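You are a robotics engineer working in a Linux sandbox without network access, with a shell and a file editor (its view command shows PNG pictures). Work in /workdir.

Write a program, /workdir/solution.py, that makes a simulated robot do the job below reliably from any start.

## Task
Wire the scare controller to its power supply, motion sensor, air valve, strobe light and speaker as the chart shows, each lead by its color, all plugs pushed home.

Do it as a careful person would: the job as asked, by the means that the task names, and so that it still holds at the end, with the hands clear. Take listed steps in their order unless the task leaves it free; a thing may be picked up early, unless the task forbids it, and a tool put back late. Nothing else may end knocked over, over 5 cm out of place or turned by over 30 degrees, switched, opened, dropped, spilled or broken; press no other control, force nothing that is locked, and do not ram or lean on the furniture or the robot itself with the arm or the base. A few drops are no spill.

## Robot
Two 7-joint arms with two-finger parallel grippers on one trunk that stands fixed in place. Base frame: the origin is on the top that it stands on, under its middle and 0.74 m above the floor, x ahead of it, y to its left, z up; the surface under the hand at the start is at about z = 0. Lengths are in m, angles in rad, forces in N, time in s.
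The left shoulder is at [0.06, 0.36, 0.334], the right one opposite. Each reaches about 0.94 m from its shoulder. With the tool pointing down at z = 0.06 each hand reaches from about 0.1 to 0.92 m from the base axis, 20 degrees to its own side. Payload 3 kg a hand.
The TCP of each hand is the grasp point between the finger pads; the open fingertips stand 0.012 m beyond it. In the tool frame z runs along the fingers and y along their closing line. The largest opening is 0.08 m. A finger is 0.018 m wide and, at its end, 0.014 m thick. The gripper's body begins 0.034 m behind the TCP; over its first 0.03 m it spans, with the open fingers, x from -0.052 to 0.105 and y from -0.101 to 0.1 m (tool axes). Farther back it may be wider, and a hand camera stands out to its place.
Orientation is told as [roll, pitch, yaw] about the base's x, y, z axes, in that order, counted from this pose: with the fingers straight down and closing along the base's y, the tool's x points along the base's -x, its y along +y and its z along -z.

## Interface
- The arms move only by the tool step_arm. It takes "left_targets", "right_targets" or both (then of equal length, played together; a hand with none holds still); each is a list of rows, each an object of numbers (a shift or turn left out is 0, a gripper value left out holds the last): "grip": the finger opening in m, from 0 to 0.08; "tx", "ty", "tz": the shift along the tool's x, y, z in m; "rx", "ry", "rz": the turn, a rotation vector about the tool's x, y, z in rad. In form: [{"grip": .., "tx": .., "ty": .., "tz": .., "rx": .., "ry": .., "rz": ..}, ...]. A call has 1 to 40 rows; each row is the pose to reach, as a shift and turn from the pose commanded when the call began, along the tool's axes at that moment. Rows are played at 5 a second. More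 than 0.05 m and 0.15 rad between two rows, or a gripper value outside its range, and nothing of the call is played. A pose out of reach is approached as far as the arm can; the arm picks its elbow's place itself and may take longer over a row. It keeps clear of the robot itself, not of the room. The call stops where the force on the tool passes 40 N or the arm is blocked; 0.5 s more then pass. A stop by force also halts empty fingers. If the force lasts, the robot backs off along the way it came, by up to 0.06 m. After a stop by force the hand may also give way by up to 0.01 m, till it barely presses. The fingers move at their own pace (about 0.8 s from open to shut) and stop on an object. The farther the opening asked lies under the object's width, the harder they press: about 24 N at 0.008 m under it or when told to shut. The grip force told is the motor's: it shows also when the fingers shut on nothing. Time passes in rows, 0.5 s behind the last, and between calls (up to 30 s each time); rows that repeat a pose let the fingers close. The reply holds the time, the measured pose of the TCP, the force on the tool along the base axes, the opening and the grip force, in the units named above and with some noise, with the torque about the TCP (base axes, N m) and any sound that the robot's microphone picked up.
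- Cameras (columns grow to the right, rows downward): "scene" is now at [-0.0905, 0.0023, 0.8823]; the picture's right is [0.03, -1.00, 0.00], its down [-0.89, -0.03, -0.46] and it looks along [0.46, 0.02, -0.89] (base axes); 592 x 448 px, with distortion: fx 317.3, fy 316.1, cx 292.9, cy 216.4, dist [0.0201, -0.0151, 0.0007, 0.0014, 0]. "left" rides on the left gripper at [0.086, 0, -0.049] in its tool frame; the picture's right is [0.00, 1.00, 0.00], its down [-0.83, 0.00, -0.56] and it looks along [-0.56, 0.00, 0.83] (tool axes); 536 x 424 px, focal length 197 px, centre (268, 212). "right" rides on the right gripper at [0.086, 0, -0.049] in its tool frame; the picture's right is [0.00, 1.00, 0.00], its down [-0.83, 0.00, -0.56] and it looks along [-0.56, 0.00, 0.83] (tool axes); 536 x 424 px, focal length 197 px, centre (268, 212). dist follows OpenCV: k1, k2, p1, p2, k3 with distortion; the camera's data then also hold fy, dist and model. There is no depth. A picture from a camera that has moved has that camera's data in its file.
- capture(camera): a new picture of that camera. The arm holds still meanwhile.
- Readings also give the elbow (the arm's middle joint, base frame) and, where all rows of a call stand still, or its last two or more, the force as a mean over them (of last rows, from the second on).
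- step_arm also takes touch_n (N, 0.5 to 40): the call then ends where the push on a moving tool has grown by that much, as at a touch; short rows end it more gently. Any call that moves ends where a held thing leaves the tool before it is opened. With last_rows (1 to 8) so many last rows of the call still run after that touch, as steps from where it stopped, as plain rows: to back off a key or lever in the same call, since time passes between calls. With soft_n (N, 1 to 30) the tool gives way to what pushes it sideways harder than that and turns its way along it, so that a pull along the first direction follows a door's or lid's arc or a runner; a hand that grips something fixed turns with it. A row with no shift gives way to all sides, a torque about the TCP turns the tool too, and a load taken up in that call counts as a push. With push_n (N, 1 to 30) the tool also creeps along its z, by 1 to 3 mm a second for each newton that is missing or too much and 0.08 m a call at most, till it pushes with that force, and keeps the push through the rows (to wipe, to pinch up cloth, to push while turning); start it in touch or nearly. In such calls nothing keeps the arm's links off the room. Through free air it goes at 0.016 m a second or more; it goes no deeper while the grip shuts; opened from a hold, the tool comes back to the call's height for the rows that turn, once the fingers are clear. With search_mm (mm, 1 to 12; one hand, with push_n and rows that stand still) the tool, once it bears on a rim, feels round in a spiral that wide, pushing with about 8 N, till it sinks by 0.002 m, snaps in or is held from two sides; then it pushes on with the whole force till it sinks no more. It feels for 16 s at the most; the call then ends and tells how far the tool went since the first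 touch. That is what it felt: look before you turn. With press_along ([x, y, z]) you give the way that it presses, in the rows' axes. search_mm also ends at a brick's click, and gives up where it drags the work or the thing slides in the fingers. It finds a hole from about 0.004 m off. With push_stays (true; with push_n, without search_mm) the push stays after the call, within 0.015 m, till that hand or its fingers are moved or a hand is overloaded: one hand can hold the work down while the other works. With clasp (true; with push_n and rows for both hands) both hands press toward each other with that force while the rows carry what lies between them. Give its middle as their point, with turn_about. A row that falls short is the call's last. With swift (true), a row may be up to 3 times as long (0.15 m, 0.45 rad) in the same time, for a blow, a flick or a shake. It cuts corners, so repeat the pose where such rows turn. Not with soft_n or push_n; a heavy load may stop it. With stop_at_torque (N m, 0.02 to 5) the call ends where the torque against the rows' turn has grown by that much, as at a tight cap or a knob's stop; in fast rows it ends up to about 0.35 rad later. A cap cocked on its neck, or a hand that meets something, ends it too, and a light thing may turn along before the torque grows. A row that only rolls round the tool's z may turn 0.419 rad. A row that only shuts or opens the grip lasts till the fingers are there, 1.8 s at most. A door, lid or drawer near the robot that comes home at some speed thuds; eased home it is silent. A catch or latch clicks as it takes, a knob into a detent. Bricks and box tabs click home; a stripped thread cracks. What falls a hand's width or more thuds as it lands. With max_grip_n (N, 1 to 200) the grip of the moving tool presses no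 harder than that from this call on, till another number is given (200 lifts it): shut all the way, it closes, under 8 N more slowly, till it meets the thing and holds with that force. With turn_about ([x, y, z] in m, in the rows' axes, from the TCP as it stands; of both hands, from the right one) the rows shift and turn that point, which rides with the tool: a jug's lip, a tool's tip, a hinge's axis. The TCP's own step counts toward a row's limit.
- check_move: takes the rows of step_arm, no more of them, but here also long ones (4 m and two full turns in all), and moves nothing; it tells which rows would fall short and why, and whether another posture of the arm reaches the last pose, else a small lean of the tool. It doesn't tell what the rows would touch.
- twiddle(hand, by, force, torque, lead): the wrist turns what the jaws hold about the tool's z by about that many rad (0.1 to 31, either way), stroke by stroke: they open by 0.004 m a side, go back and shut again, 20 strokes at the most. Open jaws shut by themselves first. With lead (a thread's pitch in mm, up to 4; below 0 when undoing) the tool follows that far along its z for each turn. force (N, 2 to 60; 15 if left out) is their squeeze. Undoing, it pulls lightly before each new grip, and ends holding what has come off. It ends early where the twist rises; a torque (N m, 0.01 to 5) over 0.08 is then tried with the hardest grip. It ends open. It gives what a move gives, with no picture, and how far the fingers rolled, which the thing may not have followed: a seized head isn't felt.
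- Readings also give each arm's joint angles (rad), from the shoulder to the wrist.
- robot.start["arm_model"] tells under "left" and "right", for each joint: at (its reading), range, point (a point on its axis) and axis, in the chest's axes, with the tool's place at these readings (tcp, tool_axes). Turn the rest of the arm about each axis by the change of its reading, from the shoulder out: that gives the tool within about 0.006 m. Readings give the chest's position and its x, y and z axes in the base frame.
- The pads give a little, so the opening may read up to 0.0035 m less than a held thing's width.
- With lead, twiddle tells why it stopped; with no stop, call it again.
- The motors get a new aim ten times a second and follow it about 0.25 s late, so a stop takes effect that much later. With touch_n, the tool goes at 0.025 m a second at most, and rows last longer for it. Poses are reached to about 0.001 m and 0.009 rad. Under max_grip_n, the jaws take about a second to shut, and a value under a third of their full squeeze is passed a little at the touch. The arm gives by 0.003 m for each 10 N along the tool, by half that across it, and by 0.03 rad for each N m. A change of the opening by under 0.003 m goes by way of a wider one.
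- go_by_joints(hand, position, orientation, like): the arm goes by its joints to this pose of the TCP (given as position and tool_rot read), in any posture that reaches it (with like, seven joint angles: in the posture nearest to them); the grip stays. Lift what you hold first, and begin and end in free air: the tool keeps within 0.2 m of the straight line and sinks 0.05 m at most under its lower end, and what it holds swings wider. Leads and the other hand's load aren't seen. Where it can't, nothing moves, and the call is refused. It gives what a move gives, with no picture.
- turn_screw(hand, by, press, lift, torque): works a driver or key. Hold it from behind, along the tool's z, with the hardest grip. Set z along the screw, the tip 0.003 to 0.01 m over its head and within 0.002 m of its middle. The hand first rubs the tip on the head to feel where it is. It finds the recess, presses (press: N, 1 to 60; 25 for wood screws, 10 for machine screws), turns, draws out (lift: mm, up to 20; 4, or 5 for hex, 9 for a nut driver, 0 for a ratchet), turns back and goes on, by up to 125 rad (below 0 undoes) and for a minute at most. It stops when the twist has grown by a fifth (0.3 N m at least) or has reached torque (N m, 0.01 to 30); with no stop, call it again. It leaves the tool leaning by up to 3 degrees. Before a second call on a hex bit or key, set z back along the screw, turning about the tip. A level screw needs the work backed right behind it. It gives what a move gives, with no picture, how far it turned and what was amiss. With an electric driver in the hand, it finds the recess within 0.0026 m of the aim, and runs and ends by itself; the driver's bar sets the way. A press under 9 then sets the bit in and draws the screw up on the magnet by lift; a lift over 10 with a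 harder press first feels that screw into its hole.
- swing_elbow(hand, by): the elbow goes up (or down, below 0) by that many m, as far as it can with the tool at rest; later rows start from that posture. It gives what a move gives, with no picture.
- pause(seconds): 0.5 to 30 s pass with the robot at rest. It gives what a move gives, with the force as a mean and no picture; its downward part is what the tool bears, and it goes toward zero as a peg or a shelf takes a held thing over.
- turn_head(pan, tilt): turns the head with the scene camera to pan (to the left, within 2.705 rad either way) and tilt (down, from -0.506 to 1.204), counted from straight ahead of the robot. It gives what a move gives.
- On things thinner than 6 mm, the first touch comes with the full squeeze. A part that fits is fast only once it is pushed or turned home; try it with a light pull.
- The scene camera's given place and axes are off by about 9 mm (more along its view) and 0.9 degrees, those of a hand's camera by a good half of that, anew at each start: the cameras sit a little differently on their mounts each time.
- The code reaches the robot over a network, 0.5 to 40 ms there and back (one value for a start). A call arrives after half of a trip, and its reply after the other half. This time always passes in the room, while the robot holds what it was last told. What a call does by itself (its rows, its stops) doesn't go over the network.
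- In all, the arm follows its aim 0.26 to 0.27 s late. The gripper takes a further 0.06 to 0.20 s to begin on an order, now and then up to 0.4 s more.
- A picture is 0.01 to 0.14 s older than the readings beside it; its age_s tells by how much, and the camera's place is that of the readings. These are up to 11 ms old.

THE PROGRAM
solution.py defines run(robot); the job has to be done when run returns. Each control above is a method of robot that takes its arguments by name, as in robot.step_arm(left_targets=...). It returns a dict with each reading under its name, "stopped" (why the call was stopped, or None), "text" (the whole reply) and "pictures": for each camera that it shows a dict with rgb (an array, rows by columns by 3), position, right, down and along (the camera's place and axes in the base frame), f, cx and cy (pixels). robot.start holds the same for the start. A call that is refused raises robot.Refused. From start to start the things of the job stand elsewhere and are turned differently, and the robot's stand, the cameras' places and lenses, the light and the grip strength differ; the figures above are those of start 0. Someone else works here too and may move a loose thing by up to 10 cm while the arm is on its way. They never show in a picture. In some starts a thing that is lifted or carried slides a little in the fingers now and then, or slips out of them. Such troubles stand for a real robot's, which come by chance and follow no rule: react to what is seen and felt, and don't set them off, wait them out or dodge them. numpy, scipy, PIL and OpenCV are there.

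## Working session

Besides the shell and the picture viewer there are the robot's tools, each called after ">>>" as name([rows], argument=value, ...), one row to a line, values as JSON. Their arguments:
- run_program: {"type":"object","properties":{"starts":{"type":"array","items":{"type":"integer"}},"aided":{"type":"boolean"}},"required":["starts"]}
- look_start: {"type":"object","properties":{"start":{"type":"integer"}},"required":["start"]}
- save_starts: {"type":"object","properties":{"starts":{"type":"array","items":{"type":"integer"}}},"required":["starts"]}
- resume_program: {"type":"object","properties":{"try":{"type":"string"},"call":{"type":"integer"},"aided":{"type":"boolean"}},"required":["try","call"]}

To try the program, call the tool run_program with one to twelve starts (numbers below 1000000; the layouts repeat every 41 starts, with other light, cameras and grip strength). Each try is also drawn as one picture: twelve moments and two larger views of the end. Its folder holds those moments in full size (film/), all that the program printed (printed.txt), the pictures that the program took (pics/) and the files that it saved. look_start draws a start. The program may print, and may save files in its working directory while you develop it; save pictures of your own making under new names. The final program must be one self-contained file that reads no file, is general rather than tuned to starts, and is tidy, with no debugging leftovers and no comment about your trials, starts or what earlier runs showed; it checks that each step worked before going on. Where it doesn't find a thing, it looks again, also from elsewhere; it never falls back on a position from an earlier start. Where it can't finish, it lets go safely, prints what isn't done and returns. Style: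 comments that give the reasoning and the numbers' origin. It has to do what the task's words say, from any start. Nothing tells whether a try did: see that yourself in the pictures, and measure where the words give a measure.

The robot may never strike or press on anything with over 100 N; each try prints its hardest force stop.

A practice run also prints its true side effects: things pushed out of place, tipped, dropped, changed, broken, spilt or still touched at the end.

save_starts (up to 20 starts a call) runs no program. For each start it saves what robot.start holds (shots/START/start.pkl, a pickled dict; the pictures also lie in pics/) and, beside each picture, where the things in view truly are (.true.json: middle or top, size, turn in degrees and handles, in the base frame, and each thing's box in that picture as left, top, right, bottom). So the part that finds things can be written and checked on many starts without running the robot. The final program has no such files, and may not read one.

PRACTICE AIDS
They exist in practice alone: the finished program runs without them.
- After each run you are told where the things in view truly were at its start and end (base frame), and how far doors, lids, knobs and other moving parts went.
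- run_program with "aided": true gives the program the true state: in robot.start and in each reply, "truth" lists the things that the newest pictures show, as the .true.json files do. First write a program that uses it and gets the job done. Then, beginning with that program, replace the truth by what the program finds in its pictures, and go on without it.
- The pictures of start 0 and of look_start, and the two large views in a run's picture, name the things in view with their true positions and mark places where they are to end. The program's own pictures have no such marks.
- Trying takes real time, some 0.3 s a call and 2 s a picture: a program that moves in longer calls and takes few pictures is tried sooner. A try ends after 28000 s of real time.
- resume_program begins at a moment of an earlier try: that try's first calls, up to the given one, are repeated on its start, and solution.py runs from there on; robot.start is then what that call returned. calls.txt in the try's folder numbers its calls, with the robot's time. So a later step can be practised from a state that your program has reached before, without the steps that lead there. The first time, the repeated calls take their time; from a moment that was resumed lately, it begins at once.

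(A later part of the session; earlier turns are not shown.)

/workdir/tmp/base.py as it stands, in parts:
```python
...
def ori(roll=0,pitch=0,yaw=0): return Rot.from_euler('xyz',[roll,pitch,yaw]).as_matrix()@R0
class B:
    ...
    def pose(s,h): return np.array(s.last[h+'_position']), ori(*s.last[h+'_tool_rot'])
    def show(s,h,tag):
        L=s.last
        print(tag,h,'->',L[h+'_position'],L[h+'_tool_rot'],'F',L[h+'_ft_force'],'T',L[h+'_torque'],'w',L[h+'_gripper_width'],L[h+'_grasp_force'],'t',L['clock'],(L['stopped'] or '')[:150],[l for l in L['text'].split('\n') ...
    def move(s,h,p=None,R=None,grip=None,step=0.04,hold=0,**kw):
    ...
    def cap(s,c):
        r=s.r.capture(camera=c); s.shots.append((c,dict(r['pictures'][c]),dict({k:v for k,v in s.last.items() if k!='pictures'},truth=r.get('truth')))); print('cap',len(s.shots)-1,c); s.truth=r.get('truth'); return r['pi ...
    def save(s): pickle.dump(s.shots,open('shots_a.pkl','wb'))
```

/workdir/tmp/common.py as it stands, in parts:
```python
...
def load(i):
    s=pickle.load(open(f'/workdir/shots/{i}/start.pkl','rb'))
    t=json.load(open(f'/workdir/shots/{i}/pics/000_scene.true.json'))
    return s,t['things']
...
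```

```bash
cd /workdir/runs/005_start0; grep -v '^\[{' printed.txt | sed 's/stopped in row/ST/; s/(left hand): the force on the tool//; s/T \[[^]]*\]//' | cut -c1-190; python3 -c "
import pickle,cv2,numpy as np
S=pickle.load(open('shots_a.pkl','rb'))
ims=[cv2.resize(s[1]['rgb'][:,:,::-1],(536,424)) for s in S]
sel=[1,2,3,4,5,6,7,8,9]
cv2.imwrite('/workdir/tmp/a.png',np.vstack([np.hstack([ims[i] for i in sel[r*3:r*3+3]]) for r in range(3)]))
print(S[-1][2]['stopped'])
"
```

```text
move [0.45 0.1  0.25] left -> [0.4493, 0.099, 0.2499] [0.002, 0.0, 0.004] F [1.3, 0.2, -0.2]  w 0.0 19.2 t 1.9  []
move [0.32 0.2  0.06] left -> [0.3198, 0.2, 0.0604] [0.0, -0.004, 1.573] F [0.0, -0.5, 0.5]  w 0.0 18.6 t 5.3  []
move [0.32 0.2  0.  ] left -> [0.3204, 0.2, 0.0125] [0.002, -0.002, 1.569] F [0.4, -0.6, 0.7]  w 0.0 0.0 t 8.0 ST 11  passed its limit at 40 N (the readings are from after the stop); the com
move [0.32 0.2  0.06] left -> [0.3193, 0.2002, 0.0596] [0.0, -0.002, 1.569] F [0.1, 0.2, 0.6]  w 0.0 0.0 t 9.0  ['stops so far: 1, the hardest at 40 N']
move [0.32 0.2  0.06] left -> [0.3197, 0.2002, 0.0604] [0.0, -0.262, 1.571] F [0.1, 0.1, -0.1]  w 0.0 0.0 t 10.3  ['stops so far: 1, the hardest at 40 N']
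move [0.32 0.2  0.  ] left -> [0.3193, 0.2001, 0.0143] [0.0, -0.262, 1.569] F [0.6, -1.6, 1.3]  w 0.0 0.0 t 13.0 ST 11  changed by as much as was asked; the commanded pose now lies on the ro
move [0.32 0.2  0.06] left -> [0.3203, 0.2002, 0.059] [0.0, -0.26, 1.569] F [0.7, -0.7, 0.4]  w 0.0 0.0 t 13.9  ['stops so far: 1, the hardest at 40 N']
move [0.32 0.2  0.06] left -> [0.32, 0.2002, 0.06] [-0.002, -0.438, 1.572] F [1.3, -0.7, 0.7]  w 0.0 0.1 t 14.9  ['stops so far: 1, the hardest at 40 N']
move [0.32 0.2  0.  ] left -> [0.32, 0.1997, 0.0149] [-0.001, -0.436, 1.572] F [0.6, 0.9, 1.5]  w 0.0 0.1 t 17.5 ST 11  passed its limit at 40 N (the readings are from after the stop); the c
move [0.32 0.2  0.06] left -> [0.321, 0.2013, 0.0586] [-0.002, -0.435, 1.572] F [0.5, 0.7, -0.2]  w 0.0 0.1 t 18.5  ['stops so far: 2, the hardest at 40 N']
move [0.32 0.2  0.06] left -> [0.3206, 0.2015, 0.0594] [-0.007, -0.614, 1.578] F [0.2, 0.2, -0.1]  w 0.0 0.1 t 19.4  ['stops so far: 2, the hardest at 40 N']
move [0.32 0.2  0.  ] left -> [0.3208, 0.2012, 0.0154] [-0.005, -0.613, 1.576] F [0.0, -0.4, -0.2]  w 0.0 0.1 t 22.1 ST 11  changed by as much as was asked; the commanded pose now lies on th
move [0.32 0.2  0.06] left -> [0.3193, 0.1996, 0.0592] [-0.005, -0.609, 1.574] F [-0.1, -0.2, 0.5]  w 0.0 0.2 t 23.1  ['stops so far: 2, the hardest at 40 N']
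move [0.37 0.05 0.1 ] left -> [0.3709, 0.0494, 0.0979] [0.0, 0.004, 0.0] F [0.0, 0.4, 0.1]  w 0.0 0.1 t 26.4  ['stops so far: 2, the hardest at 40 N']
move [0.38  0.047 0.02 ] left -> [0.3794, 0.0468, 0.0174] [0.0, 0.004, 0.002] F [-0.1, 0.3, -0.3]  w 0.0 0.1 t 27.6  ['stops so far: 2, the hardest at 40 N']
move [0.45  0.047 0.02 ] left -> [0.3988, 0.0456, 0.0181] [0.0, 0.0, 0.002] F [-2.0, 0.3, 1.8]  w 0.0 0.1 t 29.3 ST 6  changed by as much as was asked; the commanded pose now lies on the row
move [0.38  0.047 0.02 ] left -> [0.3797, 0.0466, 0.0207] [0.0, 0.002, 0.003] F [0.1, 0.2, 0.2]  w 0.0 0.0 t 30.1  ['stops so far: 2, the hardest at 40 N']
move [0.38  0.047 0.03 ] left -> [0.3796, 0.046, 0.0302] [0.0, 0.004, 0.002] F [-0.2, -0.7, 0.5]  w 0.0 0.1 t 30.8  ['stops so far: 2, the hardest at 40 N']
move [0.45  0.047 0.03 ] left -> [0.3988, 0.047, 0.0298] [0.0, 0.002, -0.005] F [-0.7, -0.5, 0.2]  w 0.0 0.0 t 32.5 ST 6  changed by as much as was asked; the commanded pose now lies on the 
move [0.38  0.047 0.03 ] left -> [0.3794, 0.047, 0.0308] [0.0, 0.002, -0.005] F [0.2, 0.2, 1.4]  w 0.0 0.1 t 33.2  ['stops so far: 2, the hardest at 40 N']
move [0.38  0.047 0.038] left -> [0.3789, 0.0465, 0.0383] [0.0, 0.003, 0.002] F [0.9, 0.3, -0.3]  w 0.0 0.1 t 34.0  ['stops so far: 2, the hardest at 40 N']
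move [0.45  0.047 0.038] left -> [0.4331, 0.0477, 0.0386] [-0.002, 0.002, 0.002] F [0.4, 0.4, -0.2]  w 0.0 0.0 t 37.2 ST 13  changed by as much as was asked; the commanded pose now lies on t
move [0.38  0.047 0.038] left -> [0.3785, 0.0467, 0.038] [-0.002, 0.0, 0.004] F [0.0, -1.0, -0.1]  w 0.0 0.2 t 38.1  ['stops so far: 2, the hardest at 40 N']
move [0.38  0.047 0.046] left -> [0.3783, 0.0464, 0.0458] [0.0, 0.004, 0.002] F [0.1, 0.1, -0.6]  w 0.0 0.1 t 38.9  ['stops so far: 2, the hardest at 40 N']
move [0.45  0.047 0.046] left -> [0.4402, 0.0459, 0.0454] [0.0, 0.002, 0.002] F [-1.1, 0.1, -0.3]  w 0.0 0.0 t 42.4 ST 15  changed by as much as was asked; the commanded pose now lies on the
move [0.38  0.047 0.046] left -> [0.3793, 0.0476, 0.0463] [-0.002, 0.0, 0.003] F [-0.1, -0.2, 0.4]  w 0.0 0.1 t 43.3  ['stops so far: 2, the hardest at 40 N']
move [0.405 0.047 0.06 ] left -> [0.4044, 0.0468, 0.0615] [0.001, -0.005, 0.0] F [0.2, -0.3, 0.9]  w 0.0 0.1 t 44.1  ['stops so far: 2, the hardest at 40 N']
move [0.405 0.047 0.03 ] left -> [0.4043, 0.0473, 0.0326] [0.001, -0.005, 0.0] F [-0.5, 0.1, -0.2]  w 0.0 0.1 t 46.1 ST 6  changed by as much as was asked; the commanded pose now lies on the
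move [0.405 0.047 0.06 ] left -> [0.4047, 0.0467, 0.0605] [0.0, -0.005, 0.0] F [-0.4, 0.1, 0.4]  w 0.0 0.0 t 46.9  ['stops so far: 2, the hardest at 40 N']
move [0.415 0.047 0.06 ] left -> [0.4149, 0.0463, 0.0607] [0.001, 0.005, 0.0] F [0.2, 1.3, -0.2]  w 0.0 0.1 t 47.6  ['stops so far: 2, the hardest at 40 N']
move [0.415 0.047 0.03 ] left -> [0.4151, 0.047, 0.0331] [0.001, 0.002, 0.0] F [-0.2, -0.3, 0.5]  w 0.0 0.0 t 49.6 ST 6  changed by as much as was asked; the commanded pose now lies on the r
move [0.415 0.047 0.06 ] left -> [0.4159, 0.0471, 0.0598] [0.0, 0.004, 0.0] F [0.1, 0.5, 0.1]  w 0.0 0.0 t 50.3  ['stops so far: 2, the hardest at 40 N']
move [0.43  0.047 0.06 ] left -> [0.4308, 0.0463, 0.0602] [0.002, 0.005, 0.0] F [-0.3, 0.3, 0.4]  w 0.0 0.0 t 51.1  ['stops so far: 2, the hardest at 40 N']
move [0.43  0.047 0.03 ] left -> [0.4309, 0.0476, 0.033] [0.002, 0.002, 0.0] F [-0.7, 0.2, 1.5]  w 0.0 0.0 t 53.1 ST 6  changed by as much as was asked; the commanded pose now lies on the ro
move [0.43  0.047 0.06 ] left -> [0.4294, 0.0466, 0.0598] [0.0, 0.003, 0.0] F [-0.2, 0.4, -0.1]  w 0.0 0.0 t 53.8  ['stops so far: 2, the hardest at 40 N']
move [0.38  0.047 0.07 ] left -> [0.3795, 0.0466, 0.0698] [-0.002, 0.0, 0.0] F [0.2, -0.7, 0.5]  w 0.0 0.0 t 54.8  ['stops so far: 2, the hardest at 40 N']
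move [0.32  0.047 0.07 ] left -> [0.3194, 0.0481, 0.0703] [-0.007, -0.002, 0.52] F [-0.8, -0.2, -0.2]  w 0.0 0.2 t 56.3  ['stops so far: 2, the hardest at 40 N']
move [0.32  0.047 0.025] left -> [0.3195, 0.0481, 0.0255] [-0.005, -0.002, 0.526] F [0.1, -0.2, 0.2]  w 0.0 0.0 t 57.2  ['stops so far: 2, the hardest at 40 N']
move [0.42  0.047 0.025] left -> [0.3876, 0.0473, 0.0252] [-0.009, -0.004, 0.522] F [-1.0, -0.3, 0.7]  w 0.0 0.0 t 60.8 ST 15  changed by as much as was asked; the commanded pose now lies on
move [0.32  0.047 0.025] left -> [0.3189, 0.0463, 0.0252] [-0.007, -0.004, 0.525] F [-0.2, 0.5, 0.1]  w 0.0 0.1 t 61.8  ['stops so far: 2, the hardest at 40 N']
move [0.32  0.047 0.07 ] left -> [0.3184, 0.047, 0.0711] [0.003, 0.0, 1.046] F [0.0, -0.4, 0.8]  w 0.0 0.1 t 63.3  ['stops so far: 2, the hardest at 40 N']
move [0.32  0.047 0.025] left -> [0.3197, 0.0458, 0.0252] [0.003, 0.0, 1.044] F [-0.2, 0.5, -0.7]  w 0.0 0.1 t 64.3  ['stops so far: 2, the hardest at 40 N']
move [0.42  0.047 0.025] left -> [0.3575, 0.0454, 0.0246] [0.002, 0.0, 1.042] F [-0.4, 0.2, 0.0]  w 0.0 0.1 t 66.7 ST 10  changed by as much as was asked; the commanded pose now lies on the 
move [0.32  0.047 0.025] left -> [0.3204, 0.0482, 0.0251] [0.002, 0.0, 1.044] F [0.7, 0.2, -0.5]  w 0.0 0.2 t 67.5  ['stops so far: 2, the hardest at 40 N']
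move [0.32  0.047 0.07 ] left -> [0.3207, 0.0475, 0.0703] [0.007, -0.004, 1.576] F [0.7, -0.1, 0.0]  w 0.0 0.0 t 69.0  ['stops so far: 2, the hardest at 40 N']
move [0.32  0.047 0.025] left -> [0.3187, 0.0483, 0.0264] [0.007, -0.004, 1.574] F [-0.5, -0.3, -0.3]  w 0.0 0.2 t 70.0  ['stops so far: 2, the hardest at 40 N']
move [0.42  0.047 0.025] left -> [0.3499, 0.0486, 0.0258] [0.005, -0.003, 1.574] F [-0.2, 0.1, 0.7]  w 0.0 0.0 t 72.1 ST 8  changed by as much as was asked; the commanded pose now lies on th
move [0.32  0.047 0.025] left -> [0.3194, 0.0456, 0.0245] [0.005, -0.002, 1.574] F [0.5, 0.7, -0.3]  w 0.0 0.1 t 72.9  ['stops so far: 2, the hardest at 40 N']
move [0.32  0.047 0.07 ] left -> [0.3202, 0.0459, 0.0698] [0.005, -0.002, 1.574] F [0.5, 0.2, 0.3]  w 0.0298 0.0 t 73.9  ['stops so far: 2, the hardest at 40 N']
move [0.284 0.133 0.06 ] left -> [0.2847, 0.1322, 0.0596] [0.002, -0.257, 1.602] F [0.1, -0.2, 0.1]  w 0.0298 0.1 t 75.4  ['stops so far: 2, the hardest at 40 N']
cap 0 left
move [0.284 0.133 0.017] left -> [0.2844, 0.1308, 0.016] [0.002, -0.257, 1.602] F [-0.5, 0.2, -0.3]  w 0.0298 0.0 t 76.8  ['stops so far: 2, the hardest at 40 N']
cap 1 left
move [0.284 0.133 0.017] left -> [0.2845, 0.1308, 0.016] [0.001, -0.257, 1.611] F [-0.6, -0.2, -0.4]  w 0.0136 24.1 t 77.8  ['stops so far: 2, the hardest at 40 N']
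cap 2 left
move [0.284 0.133 0.1  ] left -> [0.2855, 0.1321, 0.0985] [0.002, -0.263, 1.609] F [-0.3, 0.0, -0.5]  w 0.0136 24.4 t 78.9  ['stops so far: 2, the hardest at 40 N']
cap 3 left
move [ 0.38   -0.0415  0.1   ] left -> [0.3815, -0.0416, 0.1006] [-0.003, -0.264, 0.002] F [0.4, 0.4, -0.2]  w 0.0136 24.3 t 82.3  ['stops so far: 2, the hardest at 40 N']
cap 4 left
move [ 0.39   -0.0415  0.051 ] left -> [0.3907, -0.0419, 0.0507] [-0.003, -0.264, 0.003] F [-0.1, 0.2, 0.3]  w 0.0136 23.9 t 83.7  ['stops so far: 2, the hardest at 40 N']
cap 5 left
move [ 0.415  -0.0415  0.051 ] left -> [0.4143, -0.041, 0.051] [-0.003, -0.264, 0.003] F [0.4, 0.2, -0.1]  w 0.0136 23.8 t 84.8  ['stops so far: 2, the hardest at 40 N']
cap 6 left
move [ 0.45 -0.28  0.25] right -> [0.45, -0.2799, 0.2491] [0.002, -0.004, 0.0] F [0.0, 0.5, 0.7]  w 0.0802 0.1 t 86.4  ['stops so far: 2, the hardest at 40 N']
move [ 0.4  -0.26  0.08] right -> [0.4028, -0.2606, 0.0896] [0.011, -0.377, 1.482] F [-0.6, 0.4, 0.6]  w 0.0801 0.1 t 89.7 ST 13 (right hand): the force on the tool passed its limit at 40 N 
cap 7 right
move [ 0.44   -0.0415  0.051 ] left -> [0.4242, -0.0408, 0.0506] [-0.003, -0.262, 0.003] F [-0.8, -0.2, -0.2]  w 0.0136 24.3 t 91.7 ST 7  changed by as much as was asked; the commanded pose 
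cap 8 left
cap 9 right
stopped in row 7 (left hand): the force on the tool changed by as much as was asked; the commanded pose now lies on the row's line, as far along as the tool got
```

View /workdir/tmp/a.png

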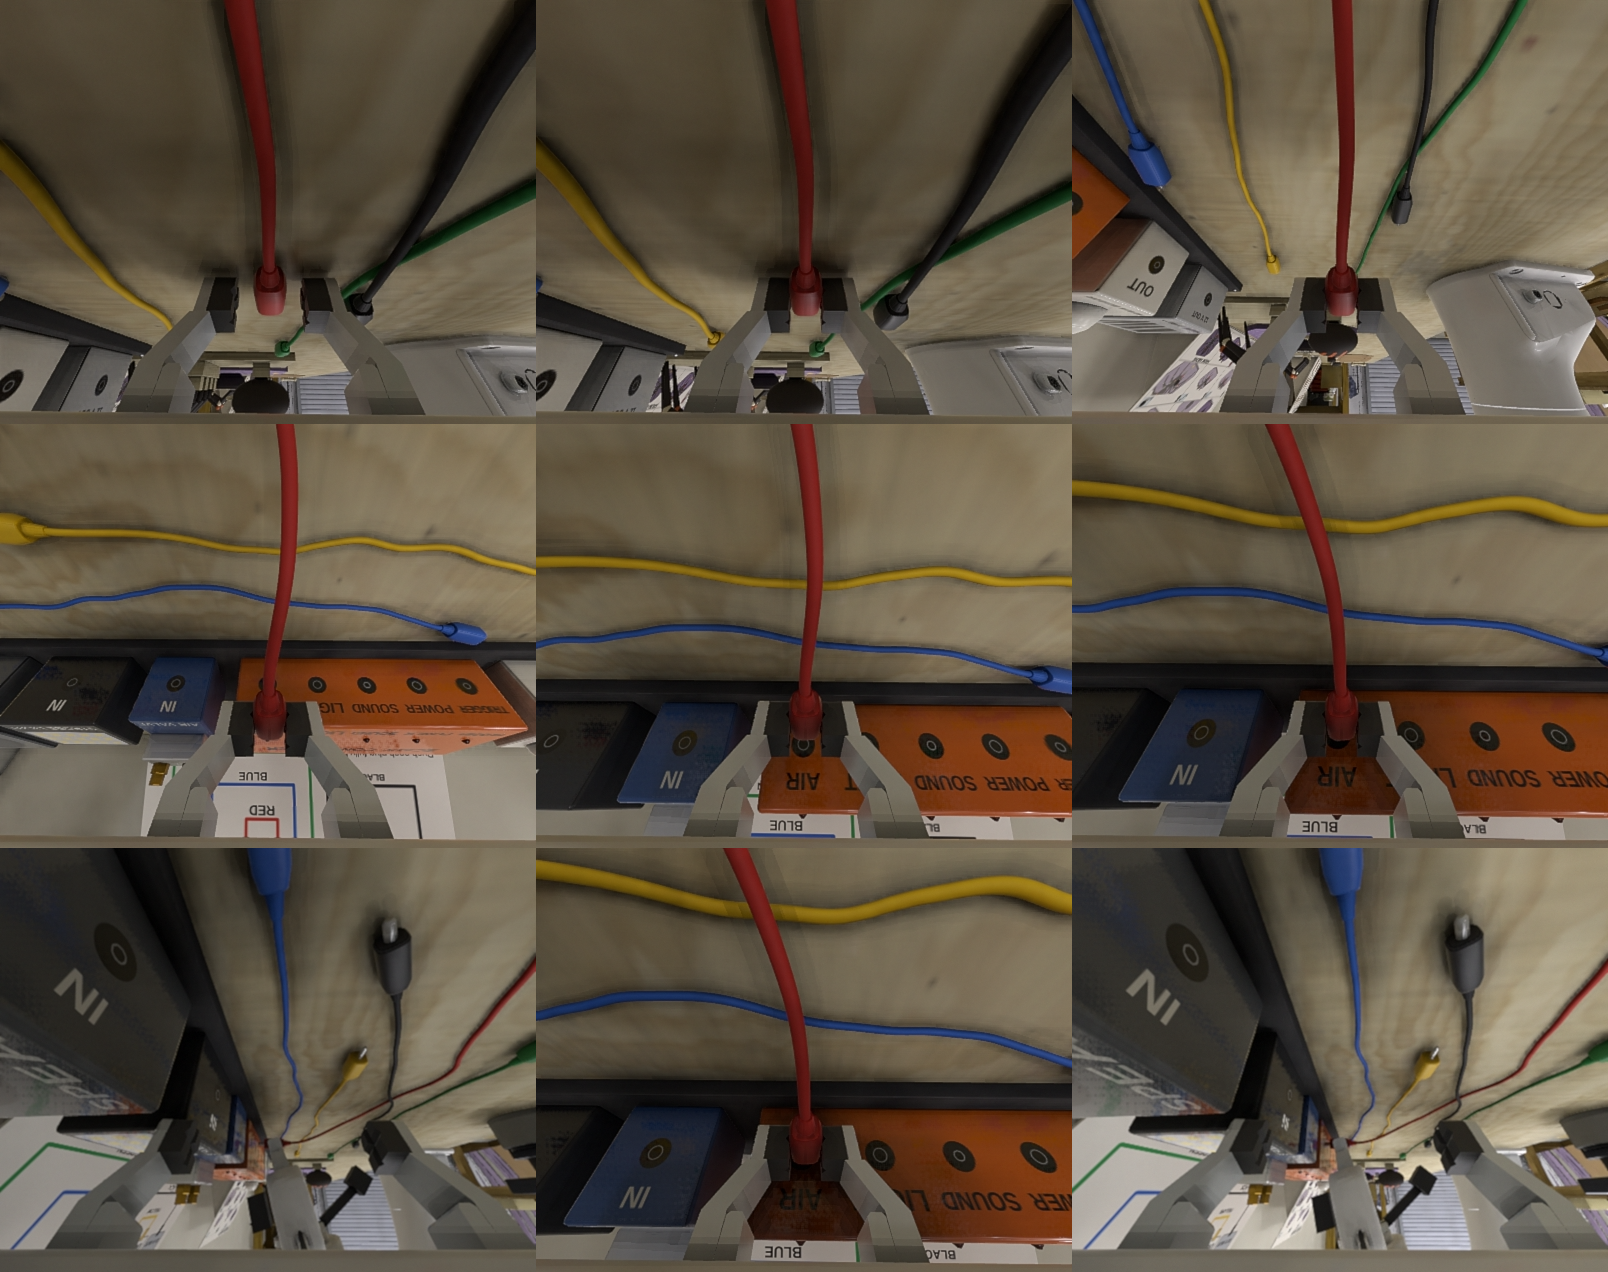

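```bash
cd /workdir; tail -8 runs/005_start0/calls.txt | cut -c1-200; python3 -c "
import pickle
S=pickle.load(open('runs/004_start0/shots_a.pkl','rb')); print(S[1][2])
for i in range(40):
    s=pickle.load(open(f'shots/{i}/start.pkl','rb')); print([(round(p['f']),p['rgb'].shape[1],'dist' in p) for p in s['pictures'].values()],end=' ') if i<6 or any('dist' in s['pictures'][h] for h in('left','right')) else 0
"; python3 -c "import mujoco" ; python3 -c "import matplotlib; print('mpl')"; python3 -c "import skimage" ; python3 -c "import sklearn"
cat tmp/base.py > solution.py; cat >> solution.py <<'E'
def run(robot):
    robot.start.update(robot.pause(seconds=0.5))
    b=B(robot); h='left'
    b.show(h,'start')
    p,R=b.pose(h)
    b.move('right',b.pose('right')[0]+[0,0,0.1])
    b.move('right',[0.5,-0.3,0.3],ori())
    b.move(h,[0.412,-0.0415,0.0508],hold=2)
    for x in np.arange(0.420,0.4405,0.001):
        b.move(h,[x,-0.0415,0.0508],hold=2)
        if b.last['left_ft_force'][0]<-22: break
    b.cap(h); print([t for t in b.truth if t['name']=='red plug'])
    x=b.cmd[h][0][0]
    for k in range(14):
        x-=0.001
        b.move(h,[x,-0.0415,0.0508],hold=2)
        if b.last['left_ft_force'][0]>15: break
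    b.cap(h); print([t for t in b.truth if t['name']=='red plug'])
    b.save()
E
```

```text
62 84.8 s step_arm
63 84.8 s capture
64 86.4 s step_arm
65 89.7 s step_arm
66 89.7 s capture
67 91.7 s step_arm
68 91.7 s capture
69 91.8 s capture
{'stopped': None, 'text': 'taken', 'taken': '', 'truth': [{'name': 'yellow lead', 'centre': [0.351, 0.044, 0.003], 'corners': [[0.366, 0.258, 0.007], [0.336, -0.17, 0.007], [0.336, -0.17, 0.007], [0.366, 0.258, 0.007]], 'top_z': 0.007}, {'name': 'yellow plug', 'centre': [0.368, 0.283, 0.007], 'size': [0.014, 0.014, 0.054], 'yaw': 176.0, 'tilt': 90, 'foot_top_z': [0.0, 0.015]}, {'name': 'yellow plug', 'centre': [0.334, -0.195, 0.007], 'size': [0.014, 0.014, 0.054], 'yaw': -3.0, 'tilt': 90, 'foot_top_z': [0.0, 0.015]}, {'name': 'black lead', 'centre': [0.275, -0.066, 0.004], 'corners': [[0.235, 0.143, 0.007], [0.235, 0.143, 0.007], [0.337, -0.271, 0.007], [0.337, -0.271, 0.007]], 'top_z': 0.007}, {'name': 'black plug', 'centre': [0.232, 0.166, 0.007], 'size': [0.014, 0.014, 0.05], 'yaw': -173.0, 'tilt': 90, 'foot_top_z': [0.0, 0.015]}, {'name': 'black plug', 'centre': [0.342, -0.293, 0.007], 'size': [0.014, 0.014, 0.05], 'yaw': 15.0, 'tilt': 90, 'foot_top_z': [0.0, 0.015]}, {'name': 'green lead', 'centre': [0.225, 0.061, 0.003], 'corners': [[0.258, 0.309, 0.007], [0.19, -0.187, 0.007], [0.19, -0.187, 0.007], [0.258, 0.309, 0.007]], 'top_z': 0.007}, {'name': 'green plug', 'centre': [0.262, 0.333, 0.007], 'size': [0.014, 0.014, 0.054], 'yaw': -8.0, 'tilt': 90, 'foot_top_z': [0.0, 0.015]}, {'name': 'green plug', 'centre': [0.186, -0.211, 0.007], 'size': [0.014, 0.014, 0.054], 'yaw': 172.0, 'tilt': 90, 'foot_top_z': [0.0, 0.014]}, {'name': 'blue lead', 'centre': [0.393, -0.106, 0.003], 'corners': [[0.414, 0.106, 0.007], [0.4, -0.32, 0.007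], [0.4, -0.32, 0.007], [0.414, 0.106, 0.007]], 'top_z': 0.007}, {'name': 'blue plug', 'centre': [0.419, 0.128, 0.007], 'size': [0.014, 0.014, 0.05], 'yaw': -15.0, 'tilt': 90, 'foot_top_z': [0.0, 0.015]}, {'name': 'blue plug', 'centre': [0.402, -0.343, 0.007], 'size': [0.014, 0.014, 0.05], 'yaw': 6.0, 'tilt': 90, 'foot_top_z': [0.0, 0.014]}, {'name': 'red lead', 'centre': [0.284, -0.103, 0.003], 'corners': [[0.285, 0.11, 0.007], [0.285, 0.11, 0.007], [0.285, -0.316, 0.007], [0.285, -0.316, 0.007]], 'top_z': 0.007}, {'name': 'red plug', 'centre': [0.284, 0.133, 0.007], 'size': [0.014, 0.014, 0.05], 'yaw': 2.0, 'tilt': 90, 'foot_top_z': [0.0, 0.015]}, {'name': 'red plug', 'centre': [0.285, -0.339, 0.007], 'size': [0.014, 0.014, 0.05], 'yaw': 0.0, 'tilt': 90, 'foot_top_z': [0.0, 0.015]}, {'name': 'short spider leg', 'centre': [0.443, 0.457, 0.055], 'size': [0.118, 0.013, 0.086], 'yaw': 0.0, 'tilt': 0, 'foot_top_z': [0.012, 0.098]}]}
[(317, 592, True), (197, 536, False), (197, 536, False)] [(321, 592, True), (197, 536, False), (197, 536, False)] [(281, 592, True), (197, 536, False), (197, 536, False)] [(318, 592, True), (197, 536, False), (197, 536, False)] [(305, 592, True), (197, 536, False), (197, 536, False)] [(319, 592, True), (197, 536, False), (197, 536, False)] Traceback (most recent call last):
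  File "<string>", line 1, in <module>
    import matplotlib; print('mpl')
    ^^^^^^^^^^^^^^^^^
ModuleNotFoundError: No module named 'matplotlib'
Traceback (most recent call last):
  File "<string>", line 1, in <module>
    import skimage
ModuleNotFoundError: No module named 'skimage'
Traceback (most recent call last):
  File "<string>", line 1, in <module>
    import sklearn
ModuleNotFoundError: No module named 'sklearn'
```

>>> resume_program(try="runs/005_start0", call=69, aided=true)

```text
start 0: the program ran to its end; ended at 138 s after 41 calls; force stops 3, the hardest at 40 N; side effects: red lead a is still touched; picture: runs/006_start0/film.png
truly, at the start (base frame, m): yellow lead middle [0.351, 0.044, 0.003]; yellow plug middle [0.368, 0.283, 0.007], turned 176.0 degrees; yellow plug middle [0.334, -0.195, 0.007], turned -3.0 degrees; black lead middle [0.275, -0.066, 0.004]; black plug middle [0.232, 0.166, 0.007], turned -173.0 degrees; black plug middle [0.342, -0.293, 0.007], turned 15.0 degrees; green lead middle [0.225, 0.061, 0.003]; green plug middle [0.262, 0.333, 0.007], turned -8.0 degrees; green plug middle [0.186, -0.211, 0.007], turned 172.0 degrees; blue lead middle [0.393, -0.106, 0.003]; blue plug middle [0.419, 0.128, 0.007], turned -15.0 degrees; blue plug middle [0.402, -0.343, 0.007], turned 6.0 degrees; red lead middle [0.284, -0.103, 0.003]; red plug middle [0.284, 0.133, 0.007], turned 2.0 degrees; red plug middle [0.285, -0.339, 0.007], turned 0.0 degrees; wiring chart middle [0.675, -0.006, 0.133], turned -89.0 degrees
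truly, at the end (base frame, m): yellow lead middle [0.351, 0.044, 0.003]; yellow plug middle [0.334, -0.195, 0.007], turned -3.0 degrees; black lead middle [0.271, -0.068, 0.004]; black plug middle [0.342, -0.294, 0.007], turned 26.0 degrees; green lead middle [0.225, 0.061, 0.003]; green plug middle [0.186, -0.211, 0.007], turned 172.0 degrees; blue lead middle [0.393, -0.106, 0.003]; blue plug middle [0.402, -0.343, 0.007], turned 5.0 degrees; red lead middle [0.285, -0.165, 0.01]; red plug middle [0.43, -0.043, 0.042], turned -68.0 degrees; red plug middle [0.284, -0.381, 0.007], turned -166.0 degrees; wiring chart middle [0.675, -0.006, 0.133], turned -89.0 degrees
.01] w 0.0136 24.2 t 125.8  ['stops so far: 3, the hardest at 40 N']
move [ 0.436  -0.0415  0.0508] left -> [0.4332, -0.0431, 0.0504] [-0.003, -0.258, 0.0] F [-11.1, 0.0, 4.1] T [-0.02, 0.09, -0.01] w 0.0136 24.4 t 126.9  ['stops so far: 3, the hardest at 40 N']
move [ 0.435  -0.0415  0.0508] left -> [0.4332, -0.0431, 0.0504] [-0.003, -0.26, 0.0] F [-8.7, -0.6, 4.7] T [0.0, 0.08, -0.01] w 0.0136 23.9 t 128.1  ['stops so far: 3, the hardest at 40 N']
move [ 0.434  -0.0415  0.0508] left -> [0.4332, -0.0431, 0.0503] [-0.003, -0.26, 0.0] F [-6.4, -0.8, 3.7] T [-0.01, 0.06, -0.04] w 0.0136 24.0 t 129.2  ['stops so far: 3, the hardest at 40 N']
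move [ 0.433  -0.0415  0.0508] left -> [0.4332, -0.0431, 0.0503] [-0.005, -0.262, 0.002] F [-4.1, -1.4, 2.4] T [-0.01, 0.01, -0.02] w 0.0136 23.8 t 130.3  ['stops so far: 3, the hardest at 40 N']
move [ 0.432  -0.0415  0.0508] left -> [0.4332, -0.0431, 0.0503] [-0.005, -0.262, 0.002] F [1.2, -2.9, -0.8] T [0.0, 0.05, -0.06] w 0.0136 24.1 t 131.5  ['stops so far: 3, the hardest at 40 N']
move [ 0.431  -0.0415  0.0508] left -> [0.4331, -0.043, 0.0503] [-0.005, -0.263, 0.002] F [3.1, -3.2, -1.1] T [-0.02, 0.0, -0.08] w 0.0136 24.1 t 132.7  ['stops so far: 3, the hardest at 40 N']
move [ 0.43   -0.0415  0.0508] left -> [0.4331, -0.043, 0.0503] [-0.005, -0.265, 0.002] F [5.2, -3.6, -2.5] T [-0.04, -0.03, -0.1] w 0.0136 23.6 t 133.8  ['stops so far: 3, the hardest at 40 N']
move [ 0.429  -0.0415  0.0508] left -> [0.433, -0.043, 0.0503] [-0.007, -0.267, 0.004] F [7.5, -4.0, -3.0] T [-0.04, -0.02, -0.1] w 0.0136 23.8 t 134.9  ['stops so far: 3, the hardest at 40 N']
move [ 0.428  -0.0415  0.0508] left -> [0.4315, -0.043, 0.0505] [-0.007, -0.265, 0.004] F [7.4, -3.9, -2.6] T [-0.01, 0.01, -0.13] w 0.0136 23.5 t 136.1  ['stops so far: 3, the hardest at 40 N']
move [ 0.427  -0.0415  0.0508] left -> [0.4299, -0.0428, 0.0501] [-0.007, -0.265, 0.002] F [7.8, -4.9, -3.0] T [0.0, 0.01, -0.14] w 0.0136 24.2 t 137.2  ['stops so far: 3, the hardest at 40 N']
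move [ 0.426  -0.0415  0.0508] left -> [0.4278, -0.0431, 0.0503] [-0.005, -0.265, 0.003] F [2.9, -2.3, -0.2] T [-0.01, -0.03, -0.02] w 0.0136 23.9 t 138.4  ['stops so far: 3, the hardest at 40 N']
cap 1 left
[{'name': 'red plug', 'centre': [0.43, -0.043, 0.042], 'size': [0.014, 0.014, 0.05], 'yaw': -68.0, 'tilt': 91, 'foot_top_z': [0.034, 0.049]}, {'name': 'red plug', 'centre': [0.284, -0.381, 0.007], 'size': [0.014, 0.014, 0.05], 'yaw': -166.0, 'tilt': 90, 'foot_top_z': [0.0, 0.015]}]
```

```bash
cd /workdir/runs/006_start0; sed 's/stopped in row/ST/; s/(left hand): the force on the tool//; s/.stops so far.*N.//; s/ left ->//' printed.txt | cut -c1-210 | head -32
```

```text
start [0.4239, -0.0399, 0.0514] [-0.003, -0.262, 0.003] F [-2.3, -0.4, -0.5] T [0.02, 0.0, 0.01] w 0.0136 23.9 t 92.8  []
move [ 0.4028 -0.2606  0.1895] right -> [0.4025, -0.2625, 0.188] [0.012, -0.375, 1.478] F [-0.5, 1.0, 0.7] T [0.01, -0.01, 0.02] w 0.0802 0.1 t 94.1  []
move [ 0.5 -0.3  0.3] right -> [0.5003, -0.299, 0.3003] [0.002, 0.002, -0.002] F [-0.5, 0.2, -0.1] T [0.01, -0.02, 0.05] w 0.0802 0.1 t 97.0  []
move [ 0.412  -0.0415  0.0508] [0.4125, -0.0414, 0.0513] [-0.003, -0.264, 0.003] F [-0.8, 0.4, -0.6] T [-0.02, 0.01, 0.01] w 0.0136 24.6 t 98.2  []
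move [ 0.42   -0.0415  0.0508] [0.4197, -0.0424, 0.0503] [-0.003, -0.264, 0.003] F [0.2, -0.3, -1.0] T [-0.01, 0.0, 0.0] w 0.0136 24.1 t 99.3  []
move [ 0.421  -0.0415  0.0508] [0.421, -0.0421, 0.0503] [-0.003, -0.264, 0.003] F [0.3, 0.0, -0.9] T [0.0, 0.04, -0.01] w 0.0136 23.8 t 100.5  []
move [ 0.422  -0.0415  0.0508] [0.4223, -0.0421, 0.051] [-0.003, -0.264, 0.003] F [-1.1, -0.3, -0.9] T [-0.01, 0.02, 0.03] w 0.0136 24.0 t 101.6  []
move [ 0.423  -0.0415  0.0508] [0.423, -0.0423, 0.0509] [-0.003, -0.264, 0.003] F [-0.2, -0.1, -1.2] T [0.02, 0.01, 0.01] w 0.0136 24.0 t 102.8  []
move [ 0.424  -0.0415  0.0508] [0.424, -0.0429, 0.0505] [-0.003, -0.262, 0.001] F [-1.1, -2.3, -1.1] T [-0.04, 0.04, -0.07] w 0.0136 23.9 t 103.9  []
move [ 0.425  -0.0415  0.0508] [0.4245, -0.0428, 0.0504] [-0.005, -0.262, 0.0] F [-2.0, -3.5, 0.0] T [0.01, -0.01, -0.1] w 0.0136 23.8 t 105.1  []
move [ 0.426  -0.0415  0.0508] [0.4255, -0.0427, 0.0507] [-0.005, -0.262, 0.0] F [-3.1, -3.2, 0.2] T [-0.08, 0.05, -0.09] w 0.0136 23.7 t 106.2  []
move [ 0.427  -0.0415  0.0508] [0.4261, -0.0428, 0.0506] [-0.005, -0.262, 0.0] F [-4.9, -3.4, -0.7] T [-0.03, 0.05, -0.04] w 0.0136 24.6 t 107.4  []
move [ 0.428  -0.0415  0.0508] [0.4264, -0.0428, 0.0507] [-0.004, -0.26, 0.0] F [-4.0, -2.9, 0.1] T [-0.02, 0.05, -0.06] w 0.0136 23.8 t 108.5  []
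move [ 0.429  -0.0415  0.0508] [0.4276, -0.0429, 0.0507] [-0.005, -0.262, 0.001] F [-5.6, -1.7, 3.1] T [0.01, 0.01, -0.02] w 0.0136 23.8 t 109.7  []
move [ 0.43   -0.0415  0.0508] [0.4284, -0.043, 0.0506] [-0.004, -0.262, 0.004] F [-8.0, 0.7, 4.0] T [0.0, -0.05, 0.0] w 0.0136 24.3 t 110.8  []
move [ 0.431  -0.0415  0.0508] [0.4285, -0.0428, 0.0507] [-0.003, -0.26, 0.0] F [-8.6, -1.2, 2.3] T [0.01, 0.04, 0.02] w 0.0136 24.1 t 112.0  []
move [ 0.432  -0.0415  0.0508] [0.4291, -0.0431, 0.0507] [-0.001, -0.258, 0.002] F [-9.7, 0.9, 2.4] T [0.01, 0.05, 0.04] w 0.0136 23.7 t 113.1  []
move [ 0.433  -0.0415  0.0508] [0.4314, -0.0428, 0.0506] [-0.003, -0.26, 0.0] F [-7.4, -1.1, 1.2] T [-0.01, 0.06, -0.06] w 0.0136 23.4 t 114.2  []
move [ 0.434  -0.0415  0.0508] [0.4314, -0.0428, 0.0506] [-0.003, -0.26, 0.0] F [-7.8, -0.5, 0.4] T [0.0, 0.04, -0.03] w 0.0136 24.2 t 115.4  []
move [ 0.435  -0.0415  0.0508] [0.4324, -0.0429, 0.0505] [-0.003, -0.26, 0.0] F [-8.2, -1.5, 1.0] T [-0.04, 0.06, -0.01] w 0.0136 23.9 t 116.5  ['heard: snap', ]
move [ 0.436  -0.0415  0.0508] [0.4332, -0.0431, 0.0504] [-0.003, -0.26, 0.0] F [-9.4, -1.4, 3.6] T [-0.05, 0.03, -0.01] w 0.0136 24.2 t 117.7  []
move [ 0.437  -0.0415  0.0508] [0.4332, -0.0431, 0.0504] [-0.003, -0.258, 0.0] F [-11.1, 0.2, 4.0] T [-0.07, 0.02, 0.02] w 0.0136 24.1 t 118.8  []
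move [ 0.438  -0.0415  0.0508] [0.4332, -0.0431, 0.0504] [-0.001, -0.258, 0.0] F [-13.7, 0.5, 4.2] T [-0.01, 0.07, 0.0] w 0.0136 23.9 t 120.0  []
move [ 0.439  -0.0415  0.0508] [0.4333, -0.0431, 0.0505] [-0.002, -0.255, -0.002] F [-18.8, 1.1, 4.0] T [0.01, 0.09, 0.05] w 0.0136 24.2 t 121.1  []
move [ 0.44   -0.0415  0.0508] [0.4333, -0.0431, 0.0505] [0.0, -0.253, -0.002] F [-22.3, 2.2, 3.5] T [0.03, 0.15, 0.02] w 0.0136 23.7 t 122.3  []
cap 0 left
[{'name': 'red plug', 'centre': [0.436, -0.043, 0.042], 'size': [0.014, 0.014, 0.05], 'yaw': -90.0, 'tilt': 90, 'foot_top_z': [0.035, 0.049]}, {'name': 'red plug', 'centre': [0.284, -0.381, 0.007], 'size': [0.0
move [ 0.439  -0.0415  0.0508] [0.4333, -0.0431, 0.0505] [0.0, -0.255, -0.002] F [-20.2, 0.8, 2.9] T [0.03, 0.1, 0.0] w 0.0136 24.2 t 123.5  []
move [ 0.438  -0.0415  0.0508] [0.4333, -0.0431, 0.0504] [-0.002, -0.257, -0.002] F [-17.0, 1.8, 4.3] T [0.02, 0.06, 0.04] w 0.0136 24.1 t 124.6  []
move [ 0.437  -0.0415  0.0508] [0.4333, -0.0431, 0.0504] [-0.002, -0.257, 0.0] F [-14.5, 1.4, 4.6] T [0.02, 0.09, -0.01] w 0.0136 24.2 t 125.8  []
move [ 0.436  -0.0415  0.0508] [0.4332, -0.0431, 0.0504] [-0.003, -0.258, 0.0] F [-11.1, 0.0, 4.1] T [-0.02, 0.09, -0.01] w 0.0136 24.4 t 126.9  []
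move [ 0.435  -0.0415  0.0508] [0.4332, -0.0431, 0.0504] [-0.003, -0.26, 0.0] F [-8.7, -0.6, 4.7] T [0.0, 0.08, -0.01] w 0.0136 23.9 t 128.1  []
```

```bash
cd /workdir; cat >> tmp/base.py <<'E'
def rows_for(p0,Ra,way):
    rows=[]
    for p,R in way:
        d=Ra.T@(np.array(p)-p0); w=Rot.from_matrix(Ra.T@R).as_rotvec()
        rows.append(dict(zip(['tx','ty','tz','rx','ry','rz'],map(float,np.r_[d,w]))))
    return rows
def plugs(b,c): return [(t['centre'],t['yaw'],t['tilt']) for t in b.truth if t['name']==c+' plug']
E
python3 -c "
import json
for t in json.load(open('shots/14/pics/000_scene.true.json'))['things']: print(t['name'],t['centre'],t.get('yaw'))"
cat tmp/base.py > solution.py; cat >> solution.py <<'E'
def run(robot):
    b=B(robot)
    S=ori(0,0.594,0)
    for h,s in (('left',1),('right',-1)):
        b.move(h,[0.424,0.2*s,0.215],S,grip=0.08)
    for h in('left','right'): b.cap(h)
    b.cap('scene')
    print([k for k in b.last.keys()])
    for h,s in (('left',1),('right',-1)):
        for p,yw in (([0.26,0.33*s,0.016],90*s),([0.19,0.39*s,0.016],90*s),([0.19,-0.39*s,0.016],-90*s)):
            R=ori(0,-0.17,np.radians(yw))
            r=robot.check_move(**{h+'_targets':rows_for(*b.cmd[h],[([p[0],p[1],0.12],R),(p,R)])})
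            print(h,p,{k:v for k,v in r.items() if k not in('truth',)})
    for h,s in (('left',1),('right',-1)):
        y0=0.09
        for p,pt,yw in (([0.42,y0+0.1*s,0.13],-0.25,-0.55*s),([0.40,y0+0.0*s,0.075],-0.35,0),([0.38,y0+0.1*s,0.12],0.0,0.55*s),([0.41,y0+0.25*s,0.08],-0.35,0)):
            b.move(h,p,ori(0,pt,yw),hold=1); b.cap(h)
        b.move(h,[0.424,0.25*s,0.215],S)
    h='left'
    b.cap('left'); P=plugs(b,'yellow'); print(P)
    c=np.array(max(P,key=lambda q:q[0][1])[0])
    th=np.radians(20); R=ori(0,-th,0)
    off=R@np.array([0.009,0,0.012])
    tcp=c+[0,0,0.007]-off
    b.move(h,tcp+[-0.02,0,0.08],R,grip=0.0)
    b.move(h,tcp+[0,0,0.005],hold=2); b.cap(h)
    b.move(h,tcp+[0,0,-0.0015],hold=3); b.cap(h)
    for k in range(1,4):
        b.move(h,tcp+[-0.02*k,0,-0.0015],step=0.005,hold=1); b.cap(h); print(plugs(b,'yellow'))
    b.move(h,tcp+[-0.06,0,0.08]); b.cap(h); print(plugs(b,'yellow'))
    b.move(h,[0.424,0.25,0.215],S)
    h='right'
    b.cap(h); P=plugs(b,'yellow'); print(P)
    c=np.array(min(P,key=lambda q:q[0][1])[0])
    th=np.radians(10); R=ori(0,-th,0)
    off=R@np.array([0.009,0,0.012])
    tcp=c+[-0.002,0,0.007]-off
    b.move(h,tcp+[-0.02,0,0.08],R,grip=0.0)
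    b.move(h,tcp+[0,0,0.005],hold=2); b.cap(h)
    b.move(h,tcp+[0,0,-0.0015],hold=3); b.cap(h)
    for k in range(1,4):
        b.move(h,tcp+[-0.02*k,0,-0.0015],step=0.005,hold=1); b.cap(h); print(plugs(b,'yellow'))
    b.move(h,tcp+[-0.06,0,0.08]); b.cap(h); print(plugs(b,'yellow'))
    b.save()
E
```

```text
yellow lead [0.43, 0.055, 0.003] None
yellow plug [0.428, 0.295, 0.007] 180.0
yellow plug [0.431, -0.185, 0.007] 1.0
black lead [0.181, -0.003, 0.003] None
black plug [0.175, 0.234, 0.007] 2.0
black plug [0.186, -0.241, 0.007] -179.0
green lead [0.305, 0.005, 0.003] None
green plug [0.266, 0.275, 0.007] -171.0
green plug [0.35, -0.264, 0.007] 4.0
blue lead [0.32, 0.083, 0.004] None
blue plug [0.309, 0.32, 0.007] -179.0
blue plug [0.318, -0.155, 0.008] -66.0
red lead [0.361, -0.074, 0.003] None
red plug [0.311, 0.158, 0.007] 13.0
red plug [0.404, -0.308, 0.007] 11.0
wiring chart [0.678, 0.04, 0.133] -90.0
```

>>> run_program(starts=[14], aided=true)

```text
start 14: the program ran to its end; ended at 47 s after 58 calls; force stops 1, the hardest at 40 N; side effects: none; picture: runs/007_start14/film.png
truly, at the start (base frame, m): yellow lead middle [0.43, 0.055, 0.003]; yellow plug middle [0.428, 0.295, 0.007], turned 180.0 degrees; yellow plug middle [0.431, -0.185, 0.007], turned 1.0 degrees; black lead middle [0.181, -0.003, 0.003]; black plug middle [0.175, 0.234, 0.007], turned 2.0 degrees; black plug middle [0.186, -0.241, 0.007], turned -179.0 degrees; green lead middle [0.305, 0.005, 0.003]; green plug middle [0.266, 0.275, 0.007], turned -171.0 degrees; green plug middle [0.35, -0.264, 0.007], turned 4.0 degrees; blue lead middle [0.32, 0.083, 0.004]; blue plug middle [0.309, 0.32, 0.007], turned -179.0 degrees; blue plug middle [0.318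, -0.155, 0.008], turned -66.0 degrees; red lead middle [0.361, -0.074, 0.003]; red plug middle [0.311, 0.158, 0.007], turned 13.0 degrees; red plug middle [0.404, -0.308, 0.007], turned 11.0 degrees; wiring chart middle [0.678, 0.04, 0.133], turned -90.0 degrees
truly, at the end (base frame, m): yellow lead middle [0.423, 0.055, 0.007]; yellow plug middle [0.416, 0.295, 0.007], turned 0.0 degrees; yellow plug middle [0.418, -0.185, 0.007], turned -180.0 degrees; black lead middle [0.181, -0.003, 0.003]; black plug middle [0.175, 0.234, 0.007], turned 2.0 degrees; black plug middle [0.186, -0.241, 0.007], turned -179.0 degrees; green lead middle [0.305, 0.005, 0.003]; green plug middle [0.266, 0.275, 0.007], turned 7.0 degrees; green plug middle [0.35, -0.264, 0.007], turned 4.0 degrees; blue lead middle [0.32, 0.083, 0.004]; blue plug middle [0.309, 0.32, 0.007], turned -179.0 degrees; blue plug middle [0.318, -0.155, 0.008], turned -66.0 degrees; red lead middle [0.361, -0.074, 0.003]; red plug middle [0.311, 0.158, 0.007], turned 13.0 degrees; red plug middle [0.404, -0.308, 0.007], turned 11.0 degrees; short spider leg middle [0.443, 0.507, 0.055], turned 0.0 degrees
> [0.3706, 0.2957, 0.089] [0.0, -0.59, -0.006] F [0.2, -0.4, 0.2] T [-0.01, -0.03, -0.06] w 0.0001 0.1 t 35.3  ["left hand out of reach, approached as far as the arm can: row 3 (row 3: the arm would meet the robot's body; short by 0.02 m and 0.0 rad)", 'stops so far: 1, the hardest at 40 N']
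cap 17 left
[([0.416, 0.295, 0.007], 0.0, 90), ([0.418, -0.185, 0.007], -180.0, 90)]
move [0.424 0.25  0.215] left -> [0.3706, 0.2955, 0.089] [-0.002, -0.592, -0.005] F [-0.5, -0.4, -0.4] T [-0.02, -0.02, 0.04] w 0.0001 0.1 t 36.0  ["left hand out of reach, approached as far as the arm can: row 1 (row 1: the arm would meet the robot's body; short by 0.014 m and 0.122 rad)", 'stops so far: 1, the hardest at 40 N']
cap 18 right
[([0.416, 0.295, 0.007], 0.0, 90), ([0.418, -0.185, 0.007], -180.0, 90)]
move [ 0.4028 -0.185   0.1074] right -> [0.4038, -0.1832, 0.1101] [-0.005, -0.18, 0.007] F [-0.3, 0.5, 0.1] T [0.01, -0.01, 0.03] w 0.0 31.5 t 37.9  ['stops so far: 1, the hardest at 40 N']
move [ 0.4228 -0.185   0.0324] right -> [0.4229, -0.1838, 0.0334] [-0.004, -0.178, 0.007] F [-0.4, 0.6, 0.7] T [0.0, -0.05, 0.01] w 0.0 32.0 t 39.3  ['stops so far: 1, the hardest at 40 N']
cap 19 right
move [ 0.4228 -0.185   0.0259] right -> [0.4229, -0.1837, 0.0279] [-0.002, -0.178, 0.007] F [-0.4, 1.1, 3.6] T [0.02, 0.01, -0.05] w 0.0 32.0 t 40.6  ['stops so far: 1, the hardest at 40 N']
cap 20 right
move [ 0.4028 -0.185   0.0259] right -> [0.4027, -0.1843, 0.027] [-0.004, -0.178, 0.007] F [-0.4, 0.3, 0.7] T [-0.02, 0.0, 0.0] w 0.0 31.3 t 42.4  ['stops so far: 1, the hardest at 40 N']
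cap 21 right
[([0.416, 0.295, 0.007], 0.0, 90), ([0.418, -0.185, 0.007], -180.0, 90)]
move [ 0.3828 -0.185   0.0259] right -> [0.3836, -0.1842, 0.0265] [-0.004, -0.178, 0.007] F [-0.1, 0.7, -0.1] T [0.0, -0.01, 0.0] w 0.0 31.5 t 43.9  ['stops so far: 1, the hardest at 40 N']
cap 22 right
[([0.416, 0.295, 0.007], 0.0, 90), ([0.418, -0.185, 0.007], -180.0, 90)]
move [ 0.3628 -0.185   0.0259] right -> [0.3628, -0.1845, 0.0259] [-0.004, -0.178, 0.007] F [-0.9, -0.6, 0.3] T [-0.02, 0.05, -0.03] w 0.0 31.7 t 45.7  ['stops so far: 1, the hardest at 40 N']
cap 23 right
[([0.416, 0.295, 0.007], 0.0, 90), ([0.418, -0.185, 0.007], -180.0, 90)]
move [ 0.3628 -0.185   0.1074] right -> [0.3619, -0.1844, 0.1091] [-0.004, -0.176, 0.007] F [0.4, 0.1, 0.4] T [-0.01, -0.02, -0.03] w 0.0 31.7 t 46.9  ['stops so far: 1, the hardest at 40 N']
cap 24 right
[([0.416, 0.295, 0.007], 0.0, 90), ([0.418, -0.185, 0.007], -180.0, 90)]
```

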